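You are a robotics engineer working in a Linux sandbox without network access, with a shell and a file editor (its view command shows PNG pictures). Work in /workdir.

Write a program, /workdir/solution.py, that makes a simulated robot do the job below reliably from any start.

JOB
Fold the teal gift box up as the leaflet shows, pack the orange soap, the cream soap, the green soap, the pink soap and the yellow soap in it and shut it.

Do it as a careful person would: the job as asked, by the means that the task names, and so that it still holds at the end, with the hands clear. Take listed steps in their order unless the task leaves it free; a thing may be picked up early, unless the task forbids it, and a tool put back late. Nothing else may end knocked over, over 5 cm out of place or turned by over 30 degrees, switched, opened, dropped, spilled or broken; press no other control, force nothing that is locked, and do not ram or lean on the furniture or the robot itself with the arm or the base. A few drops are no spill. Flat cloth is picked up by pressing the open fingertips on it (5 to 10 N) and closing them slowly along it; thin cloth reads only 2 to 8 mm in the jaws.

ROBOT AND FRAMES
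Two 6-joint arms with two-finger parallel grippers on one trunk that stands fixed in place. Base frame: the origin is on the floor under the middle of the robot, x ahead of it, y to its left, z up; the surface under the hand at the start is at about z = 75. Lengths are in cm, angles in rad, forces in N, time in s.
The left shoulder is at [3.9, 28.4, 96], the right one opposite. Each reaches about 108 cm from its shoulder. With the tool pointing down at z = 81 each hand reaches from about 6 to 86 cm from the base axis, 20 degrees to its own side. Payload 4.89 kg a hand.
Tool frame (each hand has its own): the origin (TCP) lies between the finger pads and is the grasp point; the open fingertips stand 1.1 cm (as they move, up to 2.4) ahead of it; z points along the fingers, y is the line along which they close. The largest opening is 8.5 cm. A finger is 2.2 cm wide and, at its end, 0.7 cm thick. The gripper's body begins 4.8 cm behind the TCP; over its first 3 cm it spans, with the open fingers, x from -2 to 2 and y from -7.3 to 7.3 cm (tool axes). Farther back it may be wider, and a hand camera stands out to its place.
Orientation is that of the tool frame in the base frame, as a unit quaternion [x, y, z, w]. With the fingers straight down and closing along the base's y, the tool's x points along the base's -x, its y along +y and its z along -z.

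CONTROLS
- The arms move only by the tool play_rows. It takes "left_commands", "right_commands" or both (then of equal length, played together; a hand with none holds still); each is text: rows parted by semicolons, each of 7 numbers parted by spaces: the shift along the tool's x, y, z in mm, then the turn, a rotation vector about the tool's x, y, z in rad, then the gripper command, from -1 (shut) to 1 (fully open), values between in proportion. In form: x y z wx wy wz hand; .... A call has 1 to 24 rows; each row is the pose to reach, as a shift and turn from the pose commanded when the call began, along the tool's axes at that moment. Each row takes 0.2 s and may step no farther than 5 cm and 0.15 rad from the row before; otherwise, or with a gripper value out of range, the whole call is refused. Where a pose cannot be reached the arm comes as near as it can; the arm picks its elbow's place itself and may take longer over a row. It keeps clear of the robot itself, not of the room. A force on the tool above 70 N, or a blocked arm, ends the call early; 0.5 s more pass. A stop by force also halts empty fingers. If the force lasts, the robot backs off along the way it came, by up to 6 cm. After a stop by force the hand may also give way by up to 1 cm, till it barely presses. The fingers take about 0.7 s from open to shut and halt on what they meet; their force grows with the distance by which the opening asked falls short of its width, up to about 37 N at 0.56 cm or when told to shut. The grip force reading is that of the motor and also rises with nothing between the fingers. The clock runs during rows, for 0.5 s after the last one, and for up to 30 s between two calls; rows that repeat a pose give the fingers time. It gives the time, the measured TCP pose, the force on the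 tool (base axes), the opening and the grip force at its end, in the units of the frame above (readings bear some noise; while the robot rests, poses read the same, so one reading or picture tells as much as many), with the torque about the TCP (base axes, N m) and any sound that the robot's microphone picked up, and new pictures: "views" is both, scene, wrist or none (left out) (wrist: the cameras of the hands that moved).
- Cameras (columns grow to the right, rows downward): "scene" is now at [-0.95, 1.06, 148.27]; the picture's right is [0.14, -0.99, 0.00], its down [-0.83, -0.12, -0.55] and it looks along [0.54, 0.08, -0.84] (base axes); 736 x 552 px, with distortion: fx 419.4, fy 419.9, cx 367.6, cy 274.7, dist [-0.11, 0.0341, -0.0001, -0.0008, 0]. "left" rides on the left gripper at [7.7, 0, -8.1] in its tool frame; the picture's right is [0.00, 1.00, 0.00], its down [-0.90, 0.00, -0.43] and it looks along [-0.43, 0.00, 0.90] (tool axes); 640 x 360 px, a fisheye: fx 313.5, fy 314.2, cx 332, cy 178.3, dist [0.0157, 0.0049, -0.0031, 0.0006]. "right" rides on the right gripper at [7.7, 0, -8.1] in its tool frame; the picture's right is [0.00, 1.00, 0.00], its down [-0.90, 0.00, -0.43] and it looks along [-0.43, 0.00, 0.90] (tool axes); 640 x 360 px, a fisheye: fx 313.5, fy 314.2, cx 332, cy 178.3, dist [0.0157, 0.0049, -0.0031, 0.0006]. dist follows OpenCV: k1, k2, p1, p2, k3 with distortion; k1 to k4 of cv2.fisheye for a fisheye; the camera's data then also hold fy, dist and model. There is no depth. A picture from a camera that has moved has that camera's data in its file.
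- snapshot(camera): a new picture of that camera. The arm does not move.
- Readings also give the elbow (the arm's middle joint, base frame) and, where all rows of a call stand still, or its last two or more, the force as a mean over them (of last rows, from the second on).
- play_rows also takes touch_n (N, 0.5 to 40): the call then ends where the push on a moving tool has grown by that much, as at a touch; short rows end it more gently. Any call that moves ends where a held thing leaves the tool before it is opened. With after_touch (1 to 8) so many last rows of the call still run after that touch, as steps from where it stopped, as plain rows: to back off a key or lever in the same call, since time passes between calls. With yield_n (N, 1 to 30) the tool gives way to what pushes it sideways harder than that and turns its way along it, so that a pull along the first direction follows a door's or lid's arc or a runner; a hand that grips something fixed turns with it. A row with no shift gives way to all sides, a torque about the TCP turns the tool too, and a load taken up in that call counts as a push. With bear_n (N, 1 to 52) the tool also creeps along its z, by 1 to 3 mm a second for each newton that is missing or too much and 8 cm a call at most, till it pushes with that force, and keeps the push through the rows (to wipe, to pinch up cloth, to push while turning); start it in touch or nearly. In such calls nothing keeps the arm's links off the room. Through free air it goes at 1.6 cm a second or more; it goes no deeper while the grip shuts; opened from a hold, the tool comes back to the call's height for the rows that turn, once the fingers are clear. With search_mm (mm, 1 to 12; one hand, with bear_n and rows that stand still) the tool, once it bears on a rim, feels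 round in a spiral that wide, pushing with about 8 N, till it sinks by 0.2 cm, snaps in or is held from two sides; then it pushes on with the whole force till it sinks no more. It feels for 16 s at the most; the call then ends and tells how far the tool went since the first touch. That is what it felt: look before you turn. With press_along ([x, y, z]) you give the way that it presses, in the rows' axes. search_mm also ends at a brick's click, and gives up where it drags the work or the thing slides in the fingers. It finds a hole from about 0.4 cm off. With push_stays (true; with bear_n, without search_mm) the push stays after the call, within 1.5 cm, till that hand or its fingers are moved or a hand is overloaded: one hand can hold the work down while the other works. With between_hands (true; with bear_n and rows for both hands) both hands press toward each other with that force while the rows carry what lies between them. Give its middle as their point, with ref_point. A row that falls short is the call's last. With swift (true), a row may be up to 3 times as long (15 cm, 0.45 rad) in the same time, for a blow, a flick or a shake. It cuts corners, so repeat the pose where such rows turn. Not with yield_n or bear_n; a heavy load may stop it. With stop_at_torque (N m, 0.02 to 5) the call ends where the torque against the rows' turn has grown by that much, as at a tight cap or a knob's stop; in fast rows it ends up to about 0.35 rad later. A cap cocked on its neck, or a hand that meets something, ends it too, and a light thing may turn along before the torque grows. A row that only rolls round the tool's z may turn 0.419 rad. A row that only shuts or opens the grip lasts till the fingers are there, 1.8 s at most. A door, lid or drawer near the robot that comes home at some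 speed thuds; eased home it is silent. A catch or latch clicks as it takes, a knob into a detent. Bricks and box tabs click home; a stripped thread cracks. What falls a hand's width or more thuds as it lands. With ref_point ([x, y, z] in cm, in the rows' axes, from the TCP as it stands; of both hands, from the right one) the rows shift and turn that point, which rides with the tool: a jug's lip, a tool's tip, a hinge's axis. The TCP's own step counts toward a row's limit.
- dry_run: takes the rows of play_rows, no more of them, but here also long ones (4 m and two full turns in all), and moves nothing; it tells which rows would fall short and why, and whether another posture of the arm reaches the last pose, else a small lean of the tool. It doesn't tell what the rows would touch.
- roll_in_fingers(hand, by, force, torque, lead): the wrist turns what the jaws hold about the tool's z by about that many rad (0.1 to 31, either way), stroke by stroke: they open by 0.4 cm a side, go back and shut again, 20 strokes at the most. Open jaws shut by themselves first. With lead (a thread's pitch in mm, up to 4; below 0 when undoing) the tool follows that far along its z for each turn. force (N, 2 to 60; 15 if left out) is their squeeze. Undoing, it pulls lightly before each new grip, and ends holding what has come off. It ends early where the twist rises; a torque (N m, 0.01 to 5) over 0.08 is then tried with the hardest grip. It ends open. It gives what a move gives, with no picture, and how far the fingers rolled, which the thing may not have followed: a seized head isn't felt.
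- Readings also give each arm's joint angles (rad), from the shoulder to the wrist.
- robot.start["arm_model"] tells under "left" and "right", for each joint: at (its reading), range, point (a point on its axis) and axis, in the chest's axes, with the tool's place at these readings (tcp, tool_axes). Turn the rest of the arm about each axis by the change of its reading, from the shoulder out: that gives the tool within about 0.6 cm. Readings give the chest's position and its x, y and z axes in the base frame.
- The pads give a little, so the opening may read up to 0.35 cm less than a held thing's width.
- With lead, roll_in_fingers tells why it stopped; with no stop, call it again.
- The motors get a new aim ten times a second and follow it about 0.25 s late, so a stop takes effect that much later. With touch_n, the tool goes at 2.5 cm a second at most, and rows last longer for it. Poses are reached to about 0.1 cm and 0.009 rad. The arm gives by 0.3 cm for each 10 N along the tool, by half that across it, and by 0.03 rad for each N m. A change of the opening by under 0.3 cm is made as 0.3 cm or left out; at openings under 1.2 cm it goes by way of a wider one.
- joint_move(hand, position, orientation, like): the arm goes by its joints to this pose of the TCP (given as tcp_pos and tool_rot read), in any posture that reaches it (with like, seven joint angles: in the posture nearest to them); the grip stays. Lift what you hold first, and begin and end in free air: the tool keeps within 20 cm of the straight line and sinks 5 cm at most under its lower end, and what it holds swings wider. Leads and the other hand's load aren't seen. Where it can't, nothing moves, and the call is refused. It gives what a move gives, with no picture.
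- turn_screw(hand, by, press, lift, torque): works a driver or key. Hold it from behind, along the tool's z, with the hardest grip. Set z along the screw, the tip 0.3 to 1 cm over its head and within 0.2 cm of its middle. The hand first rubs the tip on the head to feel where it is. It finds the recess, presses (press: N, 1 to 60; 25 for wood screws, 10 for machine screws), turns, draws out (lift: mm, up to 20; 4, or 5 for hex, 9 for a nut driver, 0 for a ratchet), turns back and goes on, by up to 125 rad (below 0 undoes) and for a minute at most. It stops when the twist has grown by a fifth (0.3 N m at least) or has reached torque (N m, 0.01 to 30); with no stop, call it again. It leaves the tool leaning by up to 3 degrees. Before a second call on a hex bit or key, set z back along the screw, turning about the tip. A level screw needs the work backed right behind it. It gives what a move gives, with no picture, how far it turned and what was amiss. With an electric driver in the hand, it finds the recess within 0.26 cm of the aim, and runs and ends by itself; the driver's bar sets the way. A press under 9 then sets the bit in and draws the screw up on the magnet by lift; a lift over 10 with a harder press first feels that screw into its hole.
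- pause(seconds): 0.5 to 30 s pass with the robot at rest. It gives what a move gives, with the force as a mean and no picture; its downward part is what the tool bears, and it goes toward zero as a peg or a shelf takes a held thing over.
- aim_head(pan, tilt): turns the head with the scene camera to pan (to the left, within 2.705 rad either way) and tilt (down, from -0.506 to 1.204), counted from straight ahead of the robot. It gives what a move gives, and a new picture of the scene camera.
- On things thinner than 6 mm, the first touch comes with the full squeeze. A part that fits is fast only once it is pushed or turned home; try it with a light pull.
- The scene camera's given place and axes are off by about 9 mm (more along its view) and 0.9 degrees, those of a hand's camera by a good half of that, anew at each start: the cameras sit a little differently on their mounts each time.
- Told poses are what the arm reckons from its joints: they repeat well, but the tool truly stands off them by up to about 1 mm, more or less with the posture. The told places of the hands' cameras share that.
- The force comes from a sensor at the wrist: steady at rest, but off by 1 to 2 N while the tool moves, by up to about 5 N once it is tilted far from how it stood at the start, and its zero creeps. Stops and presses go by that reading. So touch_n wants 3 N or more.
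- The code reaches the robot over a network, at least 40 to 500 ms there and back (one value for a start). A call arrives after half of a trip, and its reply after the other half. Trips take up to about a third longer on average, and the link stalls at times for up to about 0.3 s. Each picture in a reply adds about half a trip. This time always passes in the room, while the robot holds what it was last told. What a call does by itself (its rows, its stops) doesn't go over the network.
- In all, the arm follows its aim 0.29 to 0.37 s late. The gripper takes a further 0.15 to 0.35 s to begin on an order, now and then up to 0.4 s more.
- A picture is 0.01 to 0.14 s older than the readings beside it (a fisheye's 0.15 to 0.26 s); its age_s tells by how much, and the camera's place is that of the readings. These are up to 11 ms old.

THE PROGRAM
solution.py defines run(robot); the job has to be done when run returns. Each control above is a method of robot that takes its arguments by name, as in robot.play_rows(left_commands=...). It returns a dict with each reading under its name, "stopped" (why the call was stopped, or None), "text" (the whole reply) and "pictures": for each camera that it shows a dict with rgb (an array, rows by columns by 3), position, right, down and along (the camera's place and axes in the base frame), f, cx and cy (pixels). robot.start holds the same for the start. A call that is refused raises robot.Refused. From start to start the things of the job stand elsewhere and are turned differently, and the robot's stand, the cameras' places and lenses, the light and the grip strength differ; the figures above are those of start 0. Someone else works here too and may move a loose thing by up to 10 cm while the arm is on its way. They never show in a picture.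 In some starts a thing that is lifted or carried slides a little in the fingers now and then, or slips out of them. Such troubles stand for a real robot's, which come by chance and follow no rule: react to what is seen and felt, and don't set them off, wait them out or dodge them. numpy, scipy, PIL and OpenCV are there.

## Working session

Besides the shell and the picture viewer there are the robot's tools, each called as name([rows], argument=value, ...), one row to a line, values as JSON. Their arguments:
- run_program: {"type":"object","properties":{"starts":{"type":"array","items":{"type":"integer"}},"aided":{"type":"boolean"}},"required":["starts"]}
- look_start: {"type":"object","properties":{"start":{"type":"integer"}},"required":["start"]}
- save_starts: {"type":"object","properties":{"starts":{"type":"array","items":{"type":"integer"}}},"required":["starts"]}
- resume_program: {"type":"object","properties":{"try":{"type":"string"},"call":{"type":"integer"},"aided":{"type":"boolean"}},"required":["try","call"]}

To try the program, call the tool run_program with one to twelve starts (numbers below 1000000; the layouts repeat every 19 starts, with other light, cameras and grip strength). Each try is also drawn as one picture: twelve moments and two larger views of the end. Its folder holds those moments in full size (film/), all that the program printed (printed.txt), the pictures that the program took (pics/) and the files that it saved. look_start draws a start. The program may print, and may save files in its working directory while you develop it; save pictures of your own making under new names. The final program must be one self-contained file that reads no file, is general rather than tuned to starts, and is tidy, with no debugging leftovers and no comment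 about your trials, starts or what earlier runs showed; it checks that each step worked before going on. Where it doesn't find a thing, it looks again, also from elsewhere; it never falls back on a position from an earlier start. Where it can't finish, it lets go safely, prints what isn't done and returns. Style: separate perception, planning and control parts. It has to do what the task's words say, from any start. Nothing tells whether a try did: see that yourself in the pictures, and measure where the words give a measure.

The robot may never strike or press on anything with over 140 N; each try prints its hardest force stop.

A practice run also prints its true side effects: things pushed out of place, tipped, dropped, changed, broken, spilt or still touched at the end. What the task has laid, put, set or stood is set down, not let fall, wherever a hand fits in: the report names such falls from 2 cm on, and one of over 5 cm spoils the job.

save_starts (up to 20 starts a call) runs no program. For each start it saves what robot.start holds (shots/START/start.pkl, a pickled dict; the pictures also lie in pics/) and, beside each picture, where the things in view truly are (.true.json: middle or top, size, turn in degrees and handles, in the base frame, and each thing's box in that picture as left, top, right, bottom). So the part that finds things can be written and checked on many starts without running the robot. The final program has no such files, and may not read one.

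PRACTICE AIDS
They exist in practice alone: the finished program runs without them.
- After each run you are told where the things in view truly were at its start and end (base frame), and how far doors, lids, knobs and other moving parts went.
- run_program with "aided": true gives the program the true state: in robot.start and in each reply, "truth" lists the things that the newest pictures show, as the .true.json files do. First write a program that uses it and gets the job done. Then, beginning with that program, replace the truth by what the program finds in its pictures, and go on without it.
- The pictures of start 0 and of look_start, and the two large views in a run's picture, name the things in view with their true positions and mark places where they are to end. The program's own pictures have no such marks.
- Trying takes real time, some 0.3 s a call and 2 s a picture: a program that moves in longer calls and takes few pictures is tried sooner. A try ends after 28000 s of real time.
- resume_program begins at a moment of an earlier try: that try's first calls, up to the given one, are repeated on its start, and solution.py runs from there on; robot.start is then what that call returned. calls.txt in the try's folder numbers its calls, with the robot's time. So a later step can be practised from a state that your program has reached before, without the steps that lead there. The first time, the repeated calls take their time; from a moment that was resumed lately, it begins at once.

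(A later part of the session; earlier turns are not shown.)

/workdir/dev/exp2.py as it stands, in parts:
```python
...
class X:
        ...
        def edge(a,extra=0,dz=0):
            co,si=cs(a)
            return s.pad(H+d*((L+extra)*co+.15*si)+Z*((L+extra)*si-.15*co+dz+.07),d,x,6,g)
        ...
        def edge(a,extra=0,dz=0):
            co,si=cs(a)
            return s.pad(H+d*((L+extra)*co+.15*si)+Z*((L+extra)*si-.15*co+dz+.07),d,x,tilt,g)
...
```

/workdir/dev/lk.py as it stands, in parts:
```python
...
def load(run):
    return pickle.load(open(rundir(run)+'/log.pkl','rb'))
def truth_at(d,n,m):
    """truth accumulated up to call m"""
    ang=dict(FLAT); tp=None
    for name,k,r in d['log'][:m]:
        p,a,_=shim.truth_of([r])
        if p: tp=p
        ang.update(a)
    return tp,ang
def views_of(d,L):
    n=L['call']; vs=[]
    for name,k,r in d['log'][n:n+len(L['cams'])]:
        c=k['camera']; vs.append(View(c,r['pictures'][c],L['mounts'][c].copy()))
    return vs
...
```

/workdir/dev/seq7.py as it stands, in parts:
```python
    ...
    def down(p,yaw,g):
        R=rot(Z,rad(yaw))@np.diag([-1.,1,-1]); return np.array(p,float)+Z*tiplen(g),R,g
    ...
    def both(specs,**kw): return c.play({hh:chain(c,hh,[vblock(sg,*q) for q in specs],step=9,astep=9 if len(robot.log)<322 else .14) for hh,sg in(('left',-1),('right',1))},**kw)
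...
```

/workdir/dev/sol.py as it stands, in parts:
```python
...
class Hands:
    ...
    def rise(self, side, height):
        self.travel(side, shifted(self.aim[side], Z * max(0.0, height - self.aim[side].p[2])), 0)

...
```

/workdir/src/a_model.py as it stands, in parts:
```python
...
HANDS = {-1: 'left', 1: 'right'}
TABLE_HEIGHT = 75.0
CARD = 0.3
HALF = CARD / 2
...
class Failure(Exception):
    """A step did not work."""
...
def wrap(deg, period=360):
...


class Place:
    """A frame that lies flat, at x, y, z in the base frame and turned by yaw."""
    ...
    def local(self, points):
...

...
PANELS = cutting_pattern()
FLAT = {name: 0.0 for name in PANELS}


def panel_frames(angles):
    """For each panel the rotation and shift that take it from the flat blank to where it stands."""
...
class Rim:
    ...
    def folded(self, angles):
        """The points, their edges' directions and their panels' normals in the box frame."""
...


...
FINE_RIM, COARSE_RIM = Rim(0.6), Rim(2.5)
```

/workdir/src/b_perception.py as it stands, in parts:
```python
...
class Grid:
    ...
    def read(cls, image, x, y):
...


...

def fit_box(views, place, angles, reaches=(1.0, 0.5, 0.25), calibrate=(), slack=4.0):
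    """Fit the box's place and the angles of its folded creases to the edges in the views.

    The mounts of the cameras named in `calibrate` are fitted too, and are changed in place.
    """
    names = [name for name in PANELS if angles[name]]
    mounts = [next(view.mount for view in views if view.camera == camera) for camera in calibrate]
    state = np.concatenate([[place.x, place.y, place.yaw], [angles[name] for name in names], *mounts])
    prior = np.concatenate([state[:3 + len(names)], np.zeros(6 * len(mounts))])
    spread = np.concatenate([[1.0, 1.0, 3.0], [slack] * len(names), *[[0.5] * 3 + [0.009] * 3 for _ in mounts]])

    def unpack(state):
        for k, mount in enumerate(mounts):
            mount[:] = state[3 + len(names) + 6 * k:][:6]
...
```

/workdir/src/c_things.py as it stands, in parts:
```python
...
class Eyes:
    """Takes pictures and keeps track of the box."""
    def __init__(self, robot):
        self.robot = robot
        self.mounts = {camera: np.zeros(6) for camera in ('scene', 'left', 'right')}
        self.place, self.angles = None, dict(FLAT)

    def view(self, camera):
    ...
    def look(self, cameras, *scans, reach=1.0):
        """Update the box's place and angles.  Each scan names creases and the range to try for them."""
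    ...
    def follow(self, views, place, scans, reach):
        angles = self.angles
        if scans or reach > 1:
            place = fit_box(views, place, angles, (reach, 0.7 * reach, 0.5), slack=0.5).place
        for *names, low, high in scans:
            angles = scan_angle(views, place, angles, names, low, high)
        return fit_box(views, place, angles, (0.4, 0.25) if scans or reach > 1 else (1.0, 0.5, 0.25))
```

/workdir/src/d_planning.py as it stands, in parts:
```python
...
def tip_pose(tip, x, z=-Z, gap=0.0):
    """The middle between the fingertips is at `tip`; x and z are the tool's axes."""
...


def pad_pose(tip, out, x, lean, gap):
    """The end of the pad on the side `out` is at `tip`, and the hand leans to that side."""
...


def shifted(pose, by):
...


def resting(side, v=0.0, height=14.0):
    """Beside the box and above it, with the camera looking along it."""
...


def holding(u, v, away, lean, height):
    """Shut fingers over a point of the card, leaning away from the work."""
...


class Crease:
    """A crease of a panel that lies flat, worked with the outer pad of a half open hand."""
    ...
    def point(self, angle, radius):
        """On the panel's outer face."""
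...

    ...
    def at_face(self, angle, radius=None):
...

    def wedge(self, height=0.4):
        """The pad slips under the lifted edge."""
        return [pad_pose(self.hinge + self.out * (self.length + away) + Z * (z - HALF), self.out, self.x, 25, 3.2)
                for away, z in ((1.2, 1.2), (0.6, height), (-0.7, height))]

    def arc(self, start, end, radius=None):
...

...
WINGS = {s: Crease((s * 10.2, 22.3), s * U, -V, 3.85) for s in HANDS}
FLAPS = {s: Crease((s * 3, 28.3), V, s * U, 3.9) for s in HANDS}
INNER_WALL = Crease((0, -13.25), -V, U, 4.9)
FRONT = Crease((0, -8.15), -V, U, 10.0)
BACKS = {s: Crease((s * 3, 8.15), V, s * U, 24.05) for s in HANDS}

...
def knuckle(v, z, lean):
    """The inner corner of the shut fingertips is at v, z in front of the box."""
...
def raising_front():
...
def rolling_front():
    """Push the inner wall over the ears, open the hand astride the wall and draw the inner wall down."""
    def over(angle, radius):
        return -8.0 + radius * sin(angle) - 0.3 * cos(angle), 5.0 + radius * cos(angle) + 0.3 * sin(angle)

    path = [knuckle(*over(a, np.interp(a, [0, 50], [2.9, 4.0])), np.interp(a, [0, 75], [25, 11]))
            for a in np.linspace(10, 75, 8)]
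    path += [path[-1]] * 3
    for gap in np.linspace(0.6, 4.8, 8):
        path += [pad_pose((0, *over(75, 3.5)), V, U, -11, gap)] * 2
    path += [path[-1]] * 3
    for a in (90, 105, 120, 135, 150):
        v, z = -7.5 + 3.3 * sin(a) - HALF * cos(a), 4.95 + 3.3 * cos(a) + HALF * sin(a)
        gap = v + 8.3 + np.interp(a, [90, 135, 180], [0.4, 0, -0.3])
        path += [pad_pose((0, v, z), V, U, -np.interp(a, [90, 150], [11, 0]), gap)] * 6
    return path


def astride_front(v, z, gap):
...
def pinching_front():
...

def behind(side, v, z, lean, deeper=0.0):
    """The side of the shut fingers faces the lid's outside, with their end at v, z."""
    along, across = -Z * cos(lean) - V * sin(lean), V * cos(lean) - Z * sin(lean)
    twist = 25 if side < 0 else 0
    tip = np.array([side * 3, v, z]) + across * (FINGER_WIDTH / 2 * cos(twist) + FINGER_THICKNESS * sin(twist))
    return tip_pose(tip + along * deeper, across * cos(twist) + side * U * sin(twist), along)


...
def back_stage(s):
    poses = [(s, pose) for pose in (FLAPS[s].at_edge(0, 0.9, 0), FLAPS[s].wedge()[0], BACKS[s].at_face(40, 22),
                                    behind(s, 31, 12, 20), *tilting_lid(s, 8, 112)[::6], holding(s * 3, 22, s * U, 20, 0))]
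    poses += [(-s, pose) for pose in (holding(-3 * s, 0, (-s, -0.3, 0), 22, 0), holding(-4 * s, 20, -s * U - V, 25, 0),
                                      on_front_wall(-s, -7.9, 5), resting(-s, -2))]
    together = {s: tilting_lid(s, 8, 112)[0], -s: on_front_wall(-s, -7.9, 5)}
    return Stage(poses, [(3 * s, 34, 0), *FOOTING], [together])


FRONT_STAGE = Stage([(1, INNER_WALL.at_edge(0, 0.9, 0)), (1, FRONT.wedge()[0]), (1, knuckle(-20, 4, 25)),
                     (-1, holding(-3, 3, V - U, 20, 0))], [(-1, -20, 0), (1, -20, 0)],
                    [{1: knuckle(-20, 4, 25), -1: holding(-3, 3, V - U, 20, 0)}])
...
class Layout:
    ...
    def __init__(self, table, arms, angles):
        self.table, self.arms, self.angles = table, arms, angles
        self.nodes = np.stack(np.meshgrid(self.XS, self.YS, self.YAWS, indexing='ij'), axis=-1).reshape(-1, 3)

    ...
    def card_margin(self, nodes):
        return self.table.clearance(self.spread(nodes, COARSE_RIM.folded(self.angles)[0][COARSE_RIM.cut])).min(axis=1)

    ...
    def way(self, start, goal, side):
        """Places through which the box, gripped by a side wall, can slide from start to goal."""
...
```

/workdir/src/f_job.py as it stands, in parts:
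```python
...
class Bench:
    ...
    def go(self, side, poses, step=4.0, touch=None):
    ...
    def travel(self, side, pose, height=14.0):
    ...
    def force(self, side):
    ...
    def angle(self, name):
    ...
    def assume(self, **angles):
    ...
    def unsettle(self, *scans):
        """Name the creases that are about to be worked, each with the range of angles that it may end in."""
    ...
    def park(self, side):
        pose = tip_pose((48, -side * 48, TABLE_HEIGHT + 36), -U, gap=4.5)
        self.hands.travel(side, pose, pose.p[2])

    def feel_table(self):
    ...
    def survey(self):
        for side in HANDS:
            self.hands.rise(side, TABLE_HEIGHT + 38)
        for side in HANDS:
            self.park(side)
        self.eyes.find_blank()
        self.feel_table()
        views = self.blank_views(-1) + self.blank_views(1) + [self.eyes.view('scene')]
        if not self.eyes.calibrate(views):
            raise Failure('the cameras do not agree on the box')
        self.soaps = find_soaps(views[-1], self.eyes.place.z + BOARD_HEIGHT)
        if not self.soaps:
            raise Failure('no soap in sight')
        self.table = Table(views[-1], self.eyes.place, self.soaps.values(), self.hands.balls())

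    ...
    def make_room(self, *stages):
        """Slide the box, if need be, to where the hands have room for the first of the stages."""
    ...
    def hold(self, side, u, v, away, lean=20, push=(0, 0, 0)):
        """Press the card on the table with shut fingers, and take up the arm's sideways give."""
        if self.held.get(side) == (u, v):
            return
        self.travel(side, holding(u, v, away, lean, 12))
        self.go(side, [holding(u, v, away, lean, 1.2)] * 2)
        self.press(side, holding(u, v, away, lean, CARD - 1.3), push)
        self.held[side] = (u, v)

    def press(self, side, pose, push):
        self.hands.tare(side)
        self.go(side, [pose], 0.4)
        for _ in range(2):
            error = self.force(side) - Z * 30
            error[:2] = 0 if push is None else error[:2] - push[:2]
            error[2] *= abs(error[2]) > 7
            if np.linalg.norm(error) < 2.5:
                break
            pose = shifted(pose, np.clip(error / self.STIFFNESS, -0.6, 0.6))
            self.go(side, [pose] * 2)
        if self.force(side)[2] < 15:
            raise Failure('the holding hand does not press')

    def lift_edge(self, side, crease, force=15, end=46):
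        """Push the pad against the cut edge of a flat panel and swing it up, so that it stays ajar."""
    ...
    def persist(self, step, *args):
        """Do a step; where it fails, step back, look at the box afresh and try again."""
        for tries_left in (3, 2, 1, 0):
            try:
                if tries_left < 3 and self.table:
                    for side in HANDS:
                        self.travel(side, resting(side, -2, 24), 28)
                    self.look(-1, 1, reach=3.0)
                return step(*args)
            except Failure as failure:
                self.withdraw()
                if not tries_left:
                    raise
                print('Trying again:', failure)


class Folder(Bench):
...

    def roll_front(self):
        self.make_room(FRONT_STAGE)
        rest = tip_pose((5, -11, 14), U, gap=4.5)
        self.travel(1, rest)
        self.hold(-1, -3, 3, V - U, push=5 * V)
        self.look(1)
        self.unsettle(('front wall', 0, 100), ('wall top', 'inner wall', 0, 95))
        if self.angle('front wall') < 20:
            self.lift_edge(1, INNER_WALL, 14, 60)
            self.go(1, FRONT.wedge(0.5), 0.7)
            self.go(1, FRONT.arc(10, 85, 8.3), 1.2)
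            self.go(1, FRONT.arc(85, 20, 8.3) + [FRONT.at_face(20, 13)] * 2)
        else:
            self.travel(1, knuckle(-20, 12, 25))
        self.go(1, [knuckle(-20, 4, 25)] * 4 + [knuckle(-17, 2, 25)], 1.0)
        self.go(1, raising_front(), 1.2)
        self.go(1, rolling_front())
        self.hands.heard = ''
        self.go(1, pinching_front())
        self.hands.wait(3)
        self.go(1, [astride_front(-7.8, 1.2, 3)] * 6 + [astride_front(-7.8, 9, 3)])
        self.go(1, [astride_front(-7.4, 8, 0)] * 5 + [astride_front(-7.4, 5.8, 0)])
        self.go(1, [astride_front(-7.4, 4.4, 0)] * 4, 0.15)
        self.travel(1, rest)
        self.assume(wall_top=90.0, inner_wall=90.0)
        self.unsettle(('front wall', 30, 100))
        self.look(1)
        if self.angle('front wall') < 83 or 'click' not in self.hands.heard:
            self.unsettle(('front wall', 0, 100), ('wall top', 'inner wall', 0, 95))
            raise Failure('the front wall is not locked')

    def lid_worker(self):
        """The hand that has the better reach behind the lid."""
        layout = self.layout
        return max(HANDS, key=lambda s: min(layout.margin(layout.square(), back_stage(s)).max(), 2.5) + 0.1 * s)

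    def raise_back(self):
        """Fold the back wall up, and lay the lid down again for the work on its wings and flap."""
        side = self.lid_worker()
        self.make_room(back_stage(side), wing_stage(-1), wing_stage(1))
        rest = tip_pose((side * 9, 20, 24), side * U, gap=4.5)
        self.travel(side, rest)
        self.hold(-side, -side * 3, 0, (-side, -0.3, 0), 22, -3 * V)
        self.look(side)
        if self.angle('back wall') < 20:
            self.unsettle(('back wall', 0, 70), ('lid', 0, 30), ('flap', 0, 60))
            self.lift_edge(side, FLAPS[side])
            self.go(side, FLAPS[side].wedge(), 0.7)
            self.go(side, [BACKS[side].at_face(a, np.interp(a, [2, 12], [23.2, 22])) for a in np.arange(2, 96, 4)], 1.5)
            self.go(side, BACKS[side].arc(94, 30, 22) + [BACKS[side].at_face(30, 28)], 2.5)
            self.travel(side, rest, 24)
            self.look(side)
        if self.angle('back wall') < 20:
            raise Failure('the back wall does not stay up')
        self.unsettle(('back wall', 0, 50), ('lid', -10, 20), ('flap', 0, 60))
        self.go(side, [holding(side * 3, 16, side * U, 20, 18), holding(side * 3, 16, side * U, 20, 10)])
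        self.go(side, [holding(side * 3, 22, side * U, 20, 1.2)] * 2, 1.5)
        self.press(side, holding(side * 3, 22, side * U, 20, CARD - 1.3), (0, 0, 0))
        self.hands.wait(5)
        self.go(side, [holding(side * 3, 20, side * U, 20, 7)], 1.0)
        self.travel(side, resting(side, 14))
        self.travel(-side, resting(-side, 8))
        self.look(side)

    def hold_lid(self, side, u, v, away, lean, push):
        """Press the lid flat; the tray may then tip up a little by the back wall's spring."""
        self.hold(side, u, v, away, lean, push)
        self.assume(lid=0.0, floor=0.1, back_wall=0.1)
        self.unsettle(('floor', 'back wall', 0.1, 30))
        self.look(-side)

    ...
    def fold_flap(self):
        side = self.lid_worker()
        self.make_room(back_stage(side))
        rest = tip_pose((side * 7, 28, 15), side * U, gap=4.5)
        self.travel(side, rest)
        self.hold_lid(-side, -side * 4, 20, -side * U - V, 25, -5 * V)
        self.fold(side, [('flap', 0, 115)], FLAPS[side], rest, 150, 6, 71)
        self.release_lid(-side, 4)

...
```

```bash
cd /workdir/src; python3 - <<'E'
def sub(f,a,b,n=1):
    s=open(f).read(); assert s.count(a)>=1,(f,a); assert n==0 or s.count(a)==n,(f,a,s.count(a)); open(f,'w').write(s.replace(a,b))
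P,J,C='d_planning.py','f_job.py','c_things.py'
# margins
sub(P,"COARSE_RIM.folded(self.angles)[0][COARSE_RIM.cut])).min(axis=1)","COARSE_RIM.folded(self.angles)[0][self.outer])).min(axis=1)")
sub(P,"""        self.nodes = np.stack(np.meshgrid""","""        self.outer = COARSE_RIM.cut | (COARSE_RIM.owner == 0)
        self.nodes = np.stack(np.meshgrid""")
# wedge depth
sub(P,'''    def wedge(self, height=0.4):
        """The pad slips under the lifted edge."""
        return [pad_pose(self.hinge + self.out * (self.length + away) + Z * (z - HALF), self.out, self.x, 25, 3.2)
                for away, z in ((1.2, 1.2), (0.6, height), (-0.7, height))]
''','''    def wedge(self, height=0.4, depth=0.7):
        """The pad slips under the lifted edge."""
        return [pad_pose(self.hinge + self.out * (self.length + away) + Z * (z - HALF), self.out, self.x, 25, 3.2)
                for away, z in ((1.2, 1.2), (0.6, height), (-depth, height))]
''')
sub(P,"FLAPS = {s: Crease((s * 3, 28.3), V, s * U, 3.9) for s in HANDS}","FLAPS = {s: Crease((s, 28.3), V, s * U, 3.9) for s in HANDS}")
sub(P,"BACKS = {s: Crease((s * 3, 8.15), V, s * U, 24.05) for s in HANDS}","BACKS = {s: Crease((s, 8.15), V, s * U, 24.05) for s in HANDS}")
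# front wall
sub(P,'''    path += [path[-1]] * 3
    for a in (90, 105, 120, 135, 150):
        v, z''','''    return path + [path[-1]] * 3


def catching_front(angle):
    """Raise a front wall that stands at the angle with its inner wall bent already, with the hand astride both."""
    def outside(angle, radius, lean, gap):
        return pad_pose(FRONT.point(angle, radius), -V, U, lean, gap)

    first = outside(angle - 5, 6.0, 25, 8.0)
    path = [shifted(first, Z * 9), first] + [outside(a, 4.1, 25, 8.0) for a in np.linspace(angle + 8, 90, 8)]
    return path + [outside(90, 4.1, 25, 4.5)] * 6 + [outside(90, 4.1, 11, 4.3)]


def drawing_down():
    """Astride the front wall, draw the inner wall down."""
    path = []
    for a in (90, 105, 120, 135, 150):
        v, z''')
sub(P,'"""Push the inner wall over the ears, open the hand astride the wall and draw the inner wall down."""','"""Push the inner wall over the ears, and open the hand astride the wall."""')
sub(P,'''def behind(side, v, z, lean, deeper=0.0):''','''def on_wall_top(height):
    return holding(-7.5, -7.6, -U, 20, height)


def behind(side, v, z, lean, deeper=0.0):''')
sub(P,"(-1, holding(-3, 3, V - U, 20, 0))], [(-1, -20, 0), (1, -20, 0)],","(-1, holding(-3, 3, V - U, 20, 0)), (-1, on_wall_top(4))], [(-1, -20, 0), (1, -20, 0)],")
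sub(P,"holding(-3 * s, 0, (-s, -0.3, 0), 22, 0), holding(-4 * s, 20, -s * U - V, 25, 0),","holding(-1.5 * s, 1.5, (-s, -0.2, 0), 24, 0), holding(-2 * s, 19, -s * U - V, 25, 0),")
sub(P,"BACKS[s].at_face(40, 22),","BACKS[s].at_face(40, 22.8),")
sub(J,"self.hold_lid(-side, -side * 4, 20, -side * U - V, 25, -5 * V)","self.hold_lid(-side, -side * 2, 19, -side * U - V, 25, -6 * V)")
a=open(J).read(); i=a.index("    def roll_front(self):"); j=a.index("    def lid_worker")
a=a[:i]+'''    def roll_front(self):
        """Raise the front wall, roll the inner wall over the ears and lock it in the floor."""
        self.make_room(FRONT_STAGE)
        rest = tip_pose((5, -11, 14), U, gap=4.5)
        self.travel(1, rest)
        self.hold(-1, -3, 3, V - U, push=6 * V)
        self.look(1)
        self.unsettle(('front wall', 0, 100), ('wall top', 'inner wall', 0, 95))
        if self.angle('wall top') + self.angle('inner wall') > 70:
            path = catching_front(self.angle('front wall'))
            self.travel(1, path[0])
            self.go(1, path, 1.5)
        else:
            self.raise_front()
            self.go(1, rolling_front())
        self.go(1, drawing_down())
        self.hands.heard = ''
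        self.go(1, pinching_front())
        self.lock_front()
        self.travel(1, rest)
        self.travel(-1, resting(-1, -2))
        self.assume(wall_top=83.0, inner_wall=97.0)
        self.unsettle(('front wall', 30, 100))
        self.look(1)
        if self.angle('front wall') < 72 or 'click' not in self.hands.heard:
            self.unsettle(('front wall', 0, 100), ('wall top', 'inner wall', 0, 95))
            raise Failure('the front wall is not locked')
        self.eyes.lock(LOCKED_FRONT)

    def raise_front(self):
        if self.angle('front wall') < 20:
            self.lift_edge(1, INNER_WALL, 14, 60)
            self.go(1, FRONT.wedge(0.5), 0.7)
            self.go(1, FRONT.arc(10, 85, 8.3), 1.2)
            self.go(1, FRONT.arc(85, 20, 8.3) + [FRONT.at_face(20, 13)] * 2)
        else:
            self.travel(1, knuckle(-20, 12, 25))
        self.go(1, [knuckle(-20, 4, 25)] * 4 + [knuckle(-17, 2, 25)], 1.0)
        self.go(1, raising_front(), 1.2)

    def lock_front(self):
        """The left hand presses on the wall's top while the right one eases its pinch, till the tabs click home."""
        self.held = {}
        self.go(-1, [shifted(self.pose(-1), Z * 3)], 1.0)
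        self.go(-1, [shifted(on_wall_top(9), V * 10), on_wall_top(9), on_wall_top(6.2), on_wall_top(6.2)], 2.5)
        self.go(-1, [on_wall_top(4.2)] * 2, 0.3)
        for height in (4.2, 4.0, 3.8):
            self.go(1, [astride_front(-7.8, 1.1, 1.5)] * 5)
            if self.hands.heard.count('click') > 1:
                break
            self.go(-1, [on_wall_top(height - 0.2)])
            self.go(1, [astride_front(-7.8, 1.1, 0)] * 6)
        self.go(1, [astride_front(-7.8, 1.2, 3)] * 6 + [astride_front(-7.8, 9, 3)])
        self.go(-1, [on_wall_top(8)], 1.0)

'''+a[j:]
open(J,'w').write(a)
sub(J,"self.hold(-side, -side * 3, 0, (-side, -0.3, 0), 22, -3 * V)","self.hold(-side, -side * 1.5, 1.5, (-side, -0.2, 0), 24, -7 * V)")
sub(J,'''            self.lift_edge(side, FLAPS[side])
            self.go(side, FLAPS[side].wedge(), 0.7)
            self.go(side, [BACKS[side].at_face(a, np.interp(a, [2, 12], [23.2, 22])) for a in np.arange(2, 96, 4)], 1.5)
            self.go(side, BACKS[side].arc(94, 30, 22) + [BACKS[side].at_face(30, 28)], 2.5)
''','''            self.open_flap(side)
            self.go(side, FLAPS[side].wedge(depth=1.3), 0.7)
            self.go(side, [BACKS[side].at_face(a, 22.8) for a in np.arange(2, 96, 4)], 1.5)
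            self.go(side, BACKS[side].arc(94, 30, 22.8) + [BACKS[side].at_face(30, 28)], 2.5)
''')
sub(J,'''    def hold_lid(self''','''    def open_flap(self, side):
        """Bend the flap up a little, so that a finger fits under it."""
        if self.angle('flap') < 15:
            self.lift_edge(side, FLAPS[side], 15, 56)
        else:
            self.travel(side, shifted(FLAPS[side].wedge()[0], Z * 10), 12)

    def hold_lid(self''')
sub(J,"error = self.force(side) - Z * 30","error = self.force(side) - Z * 33")
sub(J,"error[2] *= abs(error[2]) > 7","error[2] *= abs(error[2]) > 5")
sub(J,"self.press(side, holding(u, v, away, lean, CARD - 1.3), push)","self.press(side, holding(u, v, away, lean, CARD - 1.4), push)")
# survey
sub(J,'''        for side in HANDS:
            self.hands.rise(side, TABLE_HEIGHT + 38)
        for side in HANDS:
            self.park(side)
''','''        for side in HANDS:
            self.park(side)
''')
sub(J,'''        pose = tip_pose((48, -side * 48, TABLE_HEIGHT + 36), -U, gap=4.5)
        self.hands.travel(side, pose, pose.p[2])
''','''        """Draw back from under whatever may hang over the table, rise, and wait out of the head camera's way."""
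        aim, pose = self.hands.aim[side], tip_pose((48, -side * 48, TABLE_HEIGHT + 36), -U, gap=4.5)
        if aim.p[0] > pose.p[0] + 4:
            self.hands.travel(side, shifted(aim, U * (pose.p[0] - aim.p[0])), TABLE_HEIGHT + 22)
        self.hands.travel(side, pose, pose.p[2])
''')
sub(J,"for tries_left in (3, 2, 1, 0):\n            try:\n                if tries_left < 3","for tries_left in (2, 1, 0):\n            try:\n                if tries_left < 2")
# locked creases
sub('a_model.py',"FLAT = {name: 0.0 for name in PANELS}\n","""FLAT = {name: 0.0 for name in PANELS}
LOCKED_FRONT = {'front wall': 90.0, 'wall top': 83.0, 'inner wall': 97.0, 'left front ear': 90.0, 'right front ear': 90.0,
                'left side': 89.5, 'right side': 89.5}
""")
B='b_perception.py'
sub(B,"def fit_box(views, place, angles, reaches=(1.0, 0.5, 0.25), calibrate=(), slack=4.0):","def fit_box(views, place, angles, reaches=(1.0, 0.5, 0.25), calibrate=(), slack=4.0, locked=()):")
sub(B,"names = [name for name in PANELS if angles[name]]","names = [name for name in PANELS if angles[name] and name not in locked]")
sub(B,"and the angles of its folded creases to the edges","and the angles of its folded, loose creases to the edges")
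sub(C,"self.place, self.angles = None, dict(FLAT)\n","""self.place, self.angles, self.locked = None, dict(FLAT), {}

    def lock(self, angles):
        self.angles, self.locked = {**self.angles, **angles}, angles
""")
sub(C,"(reach, 0.7 * reach, 0.5), slack=0.5).place","(reach, 0.7 * reach, 0.5), slack=0.5, locked=self.locked).place")
sub(C,"(0.4, 0.25) if scans or reach > 1 else (1.0, 0.5, 0.25))","(0.4, 0.25) if scans or reach > 1 else (1.0, 0.5, 0.25), locked=self.locked)")
E
cd ../dev; python3 build.py; cat > t10.py <<'E'
"""Looks after the front lock: loose against locked creases."""
from lk import *
for run in sys.argv[1:]:
    d=load(run); m=next(j for j,(n,k,r) in enumerate(d['log']) if isinstance(r,dict) and 'click' in str(r.get('heard'))); res={0:[],1:[]}
    for L in [L for L in d['looks'] if L['call']>m+3][:30]:
        vs=views_of(d,L); tp,ta=truth_at(d,L['call'],L['call']+len(vs))
        for lock in(0,1):
            E=Eyes(None); E.place=Place(*L['place']); E.angles=L['angles']
            if lock: E.lock(LOCKED_FRONT)
            s=E.follow(vs,E.place,L['scans'],L['kw'].get('reach',1.0)); e=tp.local(s.place.origin); res[lock].append([e[0],e[1],wrap(s.place.yaw-tp.yaw),s.support])
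    for lock in(0,1): a=np.array(res[lock]); print(run,lock,'mean',a.mean(0).round(2),'sd',a.std(0).round(2),'max',abs(a).max(0).round(2))
E
for r in 3 4 7; do python3 t10.py 055_start$r & done; wait; nproc
```

```text
055_start3 0 mean [-0.05  0.02  0.02  0.67] sd [0.14 0.07 0.33 0.1 ] max [0.29 0.19 0.92 0.81]
055_start3 1 mean [ 0.02 -0.04  0.07  0.64] sd [0.09 0.05 0.34 0.11] max [0.19 0.14 1.19 0.84]
055_start7 0 mean [ 0.07  0.12 -0.04  0.68] sd [0.11 0.07 0.25 0.09] max [0.26 0.26 0.57 0.82]
055_start7 1 mean [ 0.07  0.03 -0.03  0.71] sd [0.07 0.08 0.28 0.09] max [0.24 0.19 0.57 0.86]
055_start4 0 mean [-0.08 -0.08 -0.34  0.7 ] sd [0.09 0.07 0.2  0.07] max [0.21 0.2  0.78 0.8 ]
055_start4 1 mean [-0.1  -0.12 -0.38  0.71] sd [0.06 0.08 0.21 0.07] max [0.22 0.22 0.76 0.81]
2
```

```bash
cd /workdir; ls; ls src dev; wc -l src/*.py; ls runs 2>/dev/null | tail -20
```

```text
dev
pics
runs
shots
solution.py
src
start0
dev:
__pycache__
build.py
cam.py
colors.py
ctl.py
exp.py
exp2.py
fl.py
lg.py
lk.py
maps.py
mock.py
mont.py
replay.py
rs.sh
seq1.py
seq2.py
seq3.py
seq4.py
seq5.py
seq6.py
seq7.py
shim.py
sol.py
st.py
t1.py
t10.py
t2.py
t3.py
t4.py
t5.py
t6.py
t7.py
t8.py
t9.py
vis.py

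src:
a_model.py
b_perception.py
c_things.py
d_planning.py
e_control.py
f_job.py
  159 src/a_model.py
  255 src/b_perception.py
  198 src/c_things.py
  459 src/d_planning.py
  124 src/e_control.py
  683 src/f_job.py
 1878 total
049_start4
050_start4
051_start4
052_start4
053_start14
054_start0
054_start12
054_start5
055_start1
055_start10
055_start16
055_start18
055_start3
055_start4
055_start5
055_start7
056_start14
056_start16
056_start18
056_start9
```

```bash
cd /workdir; cat src/a_model.py src/b_perception.py
```

```text
"""Fold the teal gift box, pack the five soaps in it and shut it.

The file has five parts: the model (frames and the card's cutting pattern), perception, planning,
control, and the job that strings them together.  Lengths are in cm, forces in N, angles in degrees.
The box frame has its origin on the table under the middle of the box's floor, with U along the
front wall, V toward the lid and Z up.
"""
import math
import time
from collections import namedtuple
from contextlib import suppress

import cv2
import numpy as np
from scipy import ndimage, sparse
from scipy.sparse.csgraph import dijkstra
from scipy.spatial.transform import Rotation

# ======================================================================================================
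# Model
# ======================================================================================================

U, V, Z = np.eye(3)
HANDS = {-1: 'left', 1: 'right'}
TABLE_HEIGHT = 75.0
CARD = 0.3
HALF = CARD / 2
SOAP = np.array([6.0, 4.2, 2.2])
BOARD_HEIGHT = 0.7

Pose = namedtuple('Pose', 'p R gap')
Panel = namedtuple('Panel', 'parent hinge out outline')


class Failure(Exception):
    """A step did not work."""


def cos(deg):
    return math.cos(math.radians(deg))


def sin(deg):
    return math.sin(math.radians(deg))


def unit(v):
    v = np.asarray(v, float)
    return v / np.maximum(np.linalg.norm(v, axis=-1, keepdims=True), 1e-9)


def turn(axis, deg):
    return Rotation.from_rotvec(np.asarray(axis, float) * math.radians(deg)).as_matrix()


def wrap(deg, period=360):
    return (deg + period / 2) % period - period / 2


class Place:
    """A frame that lies flat, at x, y, z in the base frame and turned by yaw."""

    def __init__(self, x, y, yaw, z):
        self.x, self.y, self.yaw, self.z = x, y, yaw, z
        self.origin = np.array([x, y, z], float)
        self.R = turn(Z, yaw)

    def points(self, local):
        return np.asarray(local, float) @ self.R.T + self.origin

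    def local(self, points):
        return (np.asarray(points, float) - self.origin) @ self.R

    def pose(self, pose):
        return Pose(self.points(pose.p), self.R @ pose.R, pose.gap)

    def apart(self, other, arm=15.0):
        """How far the two frames are apart, counting a turn at the end of the given arm."""
        return math.hypot(self.x - other.x, self.y - other.y) + arm * abs(math.radians(wrap(self.yaw - other.yaw)))


def cutting_pattern():
    """The panels of the flat blank, parents first.  The floor's own angle tips the tray about its back edge."""
    def band(v0, v1, u0, u1=None):
        u1 = u0 if u1 is None else u1
        return [(-u0, v0), (u0, v0), (u1, v1), (-u1, v1)]

    panels = {
        'floor': Panel(None, (0, 8.15), -V, band(-8.15, 8.15, 10.65)),
        'front wall': Panel('floor', (0, -8.15), -V, band(-8.15, -12.95, 10.75)),
        'wall top': Panel('front wall', (0, -12.95), -V, band(-12.95, -13.6, 10.3)),
        'inner wall': Panel('wall top', (0, -13.6), -V, band(-13.6, -18.15, 10.3, 10.0)),
        'back wall': Panel('floor', (0, 8.15), V, band(8.15, 13.0, 10.55)),
        'lid': Panel('back wall', (0, 13.0), V, band(13.0, 28.3, 10.2)),
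        'flap': Panel('lid', (0, 28.3), V, band(28.3, 32.2, 9.2, 8.7)),
    }
    side = [(10.65, -7.85), (15.45, -7.85), (15.45, 7.85), (10.65, 7.85)]
    ear = [(10.9, 7.85), (15.15, 7.85), (15.15, 11.8), (14.15, 13.6), (10.9, 13.6)]
    wing = [(10.2, 13.7), (12.1, 14.7), (13.5, 16.4), (14.05, 18.3), (14.05, 26.3), (12.9, 28.0), (10.2, 28.0)]
    for s, name in HANDS.items():
        panels[name + ' side'] = Panel('floor', (s * 10.65, 0), s * U, [(s * u, v) for u, v in side])
        panels[name + ' wing'] = Panel('lid', (s * 10.2, 22.3), s * U, [(s * u, v) for u, v in wing])
        for t, end in ((-1, ' front ear'), (1, ' back ear')):
            panels[name + end] = Panel(name + ' side', (s * 13, t * 7.85), t * V, [(s * u, t * v) for u, v in ear])
    for name, panel in panels.items():
        outline = np.array([(u, v, HALF) for u, v in panel.outline])
        if np.cross(outline[1] - outline[0], outline[2] - outline[1])[2] < 0:
            outline = outline[::-1]
        panels[name] = panel._replace(hinge=np.array([*panel.hinge, HALF]), outline=outline)
    return panels


PANELS = cutting_pattern()
FLAT = {name: 0.0 for name in PANELS}
LOCKED_FRONT = {'front wall': 90.0, 'wall top': 83.0, 'inner wall': 97.0, 'left front ear': 90.0, 'right front ear': 90.0,
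                'left side': 89.5, 'right side': 89.5}


def panel_frames(angles):
    """For each panel the rotation and shift that take it from the flat blank to where it stands."""
    frames = {None: (np.eye(3), np.zeros(3))}
    for name, panel in PANELS.items():
        R, t = frames[panel.parent]
        fold = turn(np.cross(panel.out, Z), angles[name])
        frames[name] = (R @ fold, t + R @ (panel.hinge - fold @ panel.hinge))
    del frames[None]
    return frames


class Rim:
    """Points along the edges of all panels, with the direction of each edge."""

    def __init__(self, spacing):
        points, along, owner = [], [], []
        for index, panel in enumerate(PANELS.values()):
            for a, b in zip(panel.outline, np.roll(panel.outline, -1, axis=0)):
                count = round(np.linalg.norm(b - a) / spacing)
                points += [a + (b - a) * (k + 0.5) / count for k in range(count)]
                along += [unit(b - a)] * count
                owner += [index] * count
        self.points, self.along, self.owner = np.array(points), np.array(along), np.array(owner)
        beyond = self.points + 0.05 * np.cross(self.along, Z)
        self.cut = ~np.any([inside(panel.outline, beyond) for panel in PANELS.values()], axis=0)

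    def folded(self, angles):
        """The points, their edges' directions and their panels' normals in the box frame."""
        frames = list(panel_frames(angles).values())
        R = np.array([R for R, _ in frames])[self.owner]
        t = np.array([t for _, t in frames])[self.owner]
        return np.einsum('nij,nj->ni', R, self.points) + t, np.einsum('nij,nj->ni', R, self.along), R[:, :, 2]


def inside(outline, points, margin=0.0):
    """Which points lie within a convex, counter-clockwise outline (in its plane)."""
    inward = unit(np.cross(Z, np.roll(outline, -1, axis=0) - outline))
    return np.all(points @ inward.T - np.sum(outline * inward, axis=1) > margin, axis=1)


FINE_RIM, COARSE_RIM = Rim(0.6), Rim(2.5)


# ======================================================================================================
# Perception
# ======================================================================================================

Sighting = namedtuple('Sighting', 'place angles doubt support')


def sample(image, pixels, outside=0.0):
    shape = pixels.shape[:-1]
    values = ndimage.map_coordinates(image, [pixels[..., 1].ravel(), pixels[..., 0].ravel()], order=1, cval=outside)
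    return values.reshape(shape)


def morph(mask, operation, size):
    kernel = cv2.getStructuringElement(cv2.MORPH_ELLIPSE, (size, size))
    return cv2.morphologyEx(mask.astype(np.uint8), operation, kernel) > 0


def convex(mask):
    hull = cv2.convexHull(np.argwhere(mask)[:, ::-1].astype(np.int32))
    return cv2.fillConvexPoly(np.zeros(mask.shape, np.uint8), hull, 1) > 0


def signed_distance(mask):
    """Distance from the mask's border in cells, negative within it."""
    outer, inner = (cv2.distanceTransform(m.astype(np.uint8), cv2.DIST_L2, cv2.DIST_MASK_PRECISE) for m in (~mask, mask))
    return np.minimum(outer, 1e3) - inner


class View:
    """One picture with its camera.  `mount` is the camera's error: a shift and a turn in its own axes."""

    def __init__(self, camera, picture, mount):
        self.camera, self.data, self.mount = camera, picture, mount
        self.told_origin = np.asarray(picture['position'], float)
        self.told_axes = np.column_stack([picture[key] for key in ('right', 'down', 'along')])
        self.rgb = cv2.GaussianBlur(np.asarray(picture['rgb'], np.float32), (0, 0), 0.7) + 4
        red, green, blue = np.moveaxis(self.rgb, -1, 0)
        self.red, self.blue, self.light = np.log(red / green), np.log(blue / green), self.rgb.mean(axis=-1)
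        self.warmth = red - green
        self.teal = (self.red < -0.36) & (self.blue > -0.3) & (self.blue < 0.12)
        self.wood = (self.red > 0.08) & (self.red < 0.42) & (self.blue < -0.22) & (self.blue > -0.8)
        grey = (self.red > -0.36) & (self.red - self.blue < 0.33)
        self.foreign = morph(morph(grey, cv2.MORPH_OPEN, 5), cv2.MORPH_DILATE, 5).astype(np.float32)
        self.card = self.teal.astype(np.float32) - morph(self.wood, cv2.MORPH_OPEN, 3)

    @property
    def origin(self):
        return self.told_origin + self.told_axes @ self.mount[:3]

    @property
    def axes(self):
        return self.told_axes @ Rotation.from_rotvec(self.mount[3:]).as_matrix()

    def project(self, points):
        x, y, z = np.moveaxis((points - self.origin) @ self.axes, -1, 0)
        k = self.data['dist']
        if self.data['model'] == 'fisheye':
            r = np.hypot(x, y) + 1e-9
            angle = np.arctan2(r, z)
            a2 = np.minimum(angle, 1.5) ** 2
            scale = angle * (1 + a2 * (k[0] + a2 * (k[1] + a2 * (k[2] + a2 * k[3])))) / r
            u, v = x * scale, y * scale
        else:
            x, y = x / np.maximum(z, 1e-3), y / np.maximum(z, 1e-3)
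            r2 = np.minimum(x * x + y * y, 2.0)
            scale = 1 + r2 * (k[0] + r2 * (k[1] + r2 * k[4]))
            u = x * scale + 2 * k[2] * x * y + k[3] * (r2 + 2 * x * x)
            v = y * scale + 2 * k[3] * x * y + k[2] * (r2 + 2 * y * y)
        return np.stack([self.data['cx'] + self.data['f'] * u, self.data['cy'] + self.data['fy'] * v], axis=-1)

    def shows(self, pixels, border=4):
        height, width = self.light.shape
        x, y = pixels[..., 0], pixels[..., 1]
        return (x > border) & (x < width - 1 - border) & (y > border) & (y < height - 1 - border)


class Grid:
    """Square cells over the table's plane; the first index runs along x, the second along y."""
    CELL = 0.5
    XS, YS = np.arange(5, 110, CELL), np.arange(-75, 85, CELL)

    @classmethod
    def points(cls, z):
        x, y = np.meshgrid(cls.XS, cls.YS, indexing='ij')
        return np.stack([x, y, np.full_like(x, z)], axis=-1)

    @classmethod
    def read(cls, image, x, y):
        i = np.clip(np.rint((x - cls.XS[0]) / cls.CELL).astype(int), 0, len(cls.XS) - 1)
        j = np.clip(np.rint((y - cls.YS[0]) / cls.CELL).astype(int), 0, len(cls.YS) - 1)
        return image[i, j]


# ---- the box ------------------------------------------------------------------------------------------

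def first_hit(eye, targets, angles):
    """How far along the way from the eye to each target (1 = at it) a panel is first met."""
    nearest = np.full(len(targets), np.inf)
    for panel, (R, t) in zip(PANELS.values(), panel_frames(angles).values()):
        start, way = (eye - t) @ R, (targets - eye) @ R
        share = (HALF - start[2]) / np.where(abs(way[:, 2]) < 1e-9, 1e-9, way[:, 2])
        hit = (share > 0) & inside(panel.outline, start + way * share[:, None], 0.02)
        nearest = np.where(hit, np.minimum(nearest, share), nearest)
    return nearest


class Edges:
    """The edges of the box that a view should show as a border of teal.

    A cut edge that faces the camera shows the card's brown core, so it has a second border where card lies behind it.
    """

    def __init__(self, view, place, angles, panels=None):
        self.view = view
        eye = place.local(view.origin)
        chosen = np.flatnonzero(np.isin(FINE_RIM.owner, [list(PANELS).index(name) for name in panels or PANELS]))
        index = np.concatenate([chosen, chosen[FINE_RIM.cut[chosen]]])
        near, cut = np.arange(len(index)) < len(chosen), FINE_RIM.cut[index]
        points, along, normal = (a[index] for a in FINE_RIM.folded(angles))
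        sight = unit(eye - points)
        facing = np.sum(normal * sight, axis=1)
        core = cut & (np.sum(np.cross(along, normal) * sight, axis=1) > 0.5)
        side = np.where((facing > 0) == near, 1, -1)[:, None]
        points = points + side * HALF * normal
        outward = unit(np.cross(along, sight)) * side
        distance = np.linalg.norm(eye - points, axis=1)
        at, within, beyond = ((first_hit(eye, points + k * outward, angles) - 1) * distance for k in (0, -0.25, 0.35))
        pixels = view.project(place.points(points))
        keep = near & (abs(facing) > 0.12) & (cut | np.isinf(beyond)) | core & np.isfinite(within) & (near | (within > 0.8))
        keep &= (at > -0.1) & view.shows(pixels) & (sample(view.foreign, pixels, 1.0) < 0.5)
        self.index, self.offset = index[keep], side[keep] * HALF
        self.pixels = pixels[keep]
        tangent = unit(view.project(place.points(points + 0.05 * along))[keep] - self.pixels)
        across = view.project(place.points(points + 0.05 * outward))[keep] - self.pixels
        self.normal = np.stack([-tangent[:, 1], tangent[:, 0]], axis=1)
        self.normal *= np.sign(np.sum(self.normal * across, axis=1))[:, None]
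        self.scale = np.linalg.norm(across, axis=1) / 0.05

    def profile(self, image, steps, outside=0.0):
        return sample(image, self.pixels[:, None] + steps[None, :, None] * self.normal[:, None], outside)

    def strength(self, reach):
        """For steps across each edge, how clearly teal gives way to a warm colour there."""
        limit = np.maximum(reach * self.scale, 2.0)
        steps = np.arange(-math.ceil(limit.max(initial=2.0)), math.ceil(limit.max(initial=2.0)) + 0.1, 0.5)
        rise = self.profile(self.view.warmth, steps + 1) - self.profile(self.view.warmth, steps - 1)
        rise /= self.profile(self.view.light, steps - 1.5, 255.0) + 10
        valid = (self.profile(self.view.red, steps - 2) < -0.33) & (self.profile(self.view.blue, steps - 2) > -0.3)
        valid &= (self.profile(self.view.foreign, steps, 1.0) < 0.5) & (abs(steps) <= limit[:, None])
        return steps, rise, valid, limit

    def search(self, reach):
        """Find the edges within reach; keep those that were found.  Gives the share found."""
        steps, rise, valid, limit = self.strength(reach)
        peak = valid & (rise > 0.2) & (rise >= np.roll(rise, 1, axis=1)) & (rise > np.roll(rise, -1, axis=1))
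        peak[:, [0, -1]] = False
        merit = peak * np.minimum(rise, 0.5) * (1 - 0.6 * abs(steps) / limit[:, None])
        found = np.flatnonzero(merit.max(axis=1, initial=0) > 0)
        best = merit[found].argmax(axis=1)
        before, at, after = (rise[found, best + k] for k in (-1, 0, 1))
        shift = steps[best] + 0.25 * (before - after) / (before - 2 * at + after)
        self.expected = len(self.index)
        self.index, self.offset, self.normal, self.scale = (
            a[found] for a in (self.index, self.offset, self.normal, self.scale))
        self.pixels = self.pixels[found] + shift[:, None] * self.normal

    def misfit(self, place, folded):
        points = folded[0][self.index] + self.offset * folded[2][self.index]
        miss = np.sum((self.view.project(place.points(points)) - self.pixels) * self.normal, axis=1)
        return miss / np.hypot(0.4, 0.05 * self.scale)

    def evidence(self, reach):
        """Positive for edges that are where they should be, negative where the card is missing."""
        _, rise, valid, _ = self.strength(reach)
        seen = np.clip((rise * valid).max(axis=1, initial=0) / 0.4, 0, 1)
        within = sample(self.view.card, self.pixels - self.normal * (0.35 * self.scale[:, None] + 1))
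        return np.sum(seen ** 2 - 0.2 + np.minimum(within, 0))


def hanging_from(name):
    """A panel and all panels that it carries."""
    family = [name]
    for other, panel in PANELS.items():
        if panel.parent in family:
            family.append(other)
    return family


def scan_angle(views, place, angles, names, low, high):
    """The angle, between low and high and the same for the named creases, that the pictures bear out best."""
    family = hanging_from(names[0])
    corners = np.vstack([PANELS[name].outline for name in family]) - PANELS[names[0]].hinge
    options = np.arange(low, high + 0.1, max(1.0, math.degrees(0.3 / np.max(corners @ PANELS[names[0]].out))))
    trials = [{**angles, **dict.fromkeys(names, float(a))} for a in options]
    return max(trials, key=lambda trial: sum(Edges(view, place, trial, family).evidence(0.2) for view in views))


def fit_box(views, place, angles, reaches=(1.0, 0.5, 0.25), calibrate=(), slack=4.0, locked=()):
    """Fit the box's place and the angles of its folded, loose creases to the edges in the views.

    The mounts of the cameras named in `calibrate` are fitted too, and are changed in place.
    """
    names = [name for name in PANELS if angles[name] and name not in locked]
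    mounts = [next(view.mount for view in views if view.camera == camera) for camera in calibrate]
    state = np.concatenate([[place.x, place.y, place.yaw], [angles[name] for name in names], *mounts])
    prior = np.concatenate([state[:3 + len(names)], np.zeros(6 * len(mounts))])
    spread = np.concatenate([[1.0, 1.0, 3.0], [slack] * len(names), *[[0.5] * 3 + [0.009] * 3 for _ in mounts]])

    def unpack(state):
        for k, mount in enumerate(mounts):
            mount[:] = state[3 + len(names) + 6 * k:][:6]
        return Place(*state[:3], place.z), {**angles, **dict(zip(names, state[3:]))}

    def misfit(state, edges):
        where, folds = unpack(state)
        folded = FINE_RIM.folded(folds)
        return np.concatenate([e.misfit(where, folded) for e in edges])

    for reach in reaches:
        edges = [Edges(view, *unpack(state)) for view in views]
        for e in edges:
            e.search(reach)
        for _ in range(3):
            miss = misfit(state, edges)
            slopes = np.column_stack([(misfit(state + step, edges) - miss) / 0.01 for step in np.diag(spread * 0.01)])
            weight = 0.2 / (1 + (miss / (6 * reach)) ** 2) ** 2
            normal = slopes.T @ (slopes * weight[:, None]) + np.eye(len(state))
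            state = state - spread * np.linalg.solve(normal, slopes.T @ (miss * weight) + (state - prior) / spread)
    good = np.sum(abs(misfit(state, edges)) < 2.5)
    doubt = dict(zip(['x', 'y', 'yaw', *names], spread * np.sqrt(np.diag(np.linalg.inv(normal)))))
    return Sighting(*unpack(state), doubt, good / max(sum(e.expected for e in edges), 60))


def search_box(view, z, angles):
    """Where the box, folded by the given angles, covers the most teal in the view; None if it is not there."""
    cells = Grid.points(z)
    labels, count = ndimage.label(morph(sample(view.card, view.project(cells)) > 0.5, cv2.MORPH_CLOSE, 5))
    points, along, normal = COARSE_RIM.folded(angles)
    points = points + 0.7 * np.cross(normal, along)
    shifts = np.array([(x, y, 0) for x in range(-8, 9) for y in range(-8, 9)], float)
    best, best_score = None, 0.4
    for label in np.flatnonzero(np.bincount(labels.ravel())[1:] * Grid.CELL ** 2 > 150) + 1:
        middle = cells[labels == label].mean(axis=0)
        for yaw in range(-180, 180, 4):
            turned = points @ turn(Z, yaw).T
            lifted = (middle - view.origin) * turned[:, 2].mean() / (z - view.origin[2])
            origins = middle - (turned.mean(axis=0) - lifted) * (1, 1, 0) + shifts
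            card = sample(view.card, view.project(origins[:, None] + turned))
            scores = np.mean(card + np.minimum(card, 0), axis=1)
            if scores.max() > best_score:
                best_score, best = scores.max(), Place(*origins[scores.argmax(), :2], yaw, z)
    return best
```

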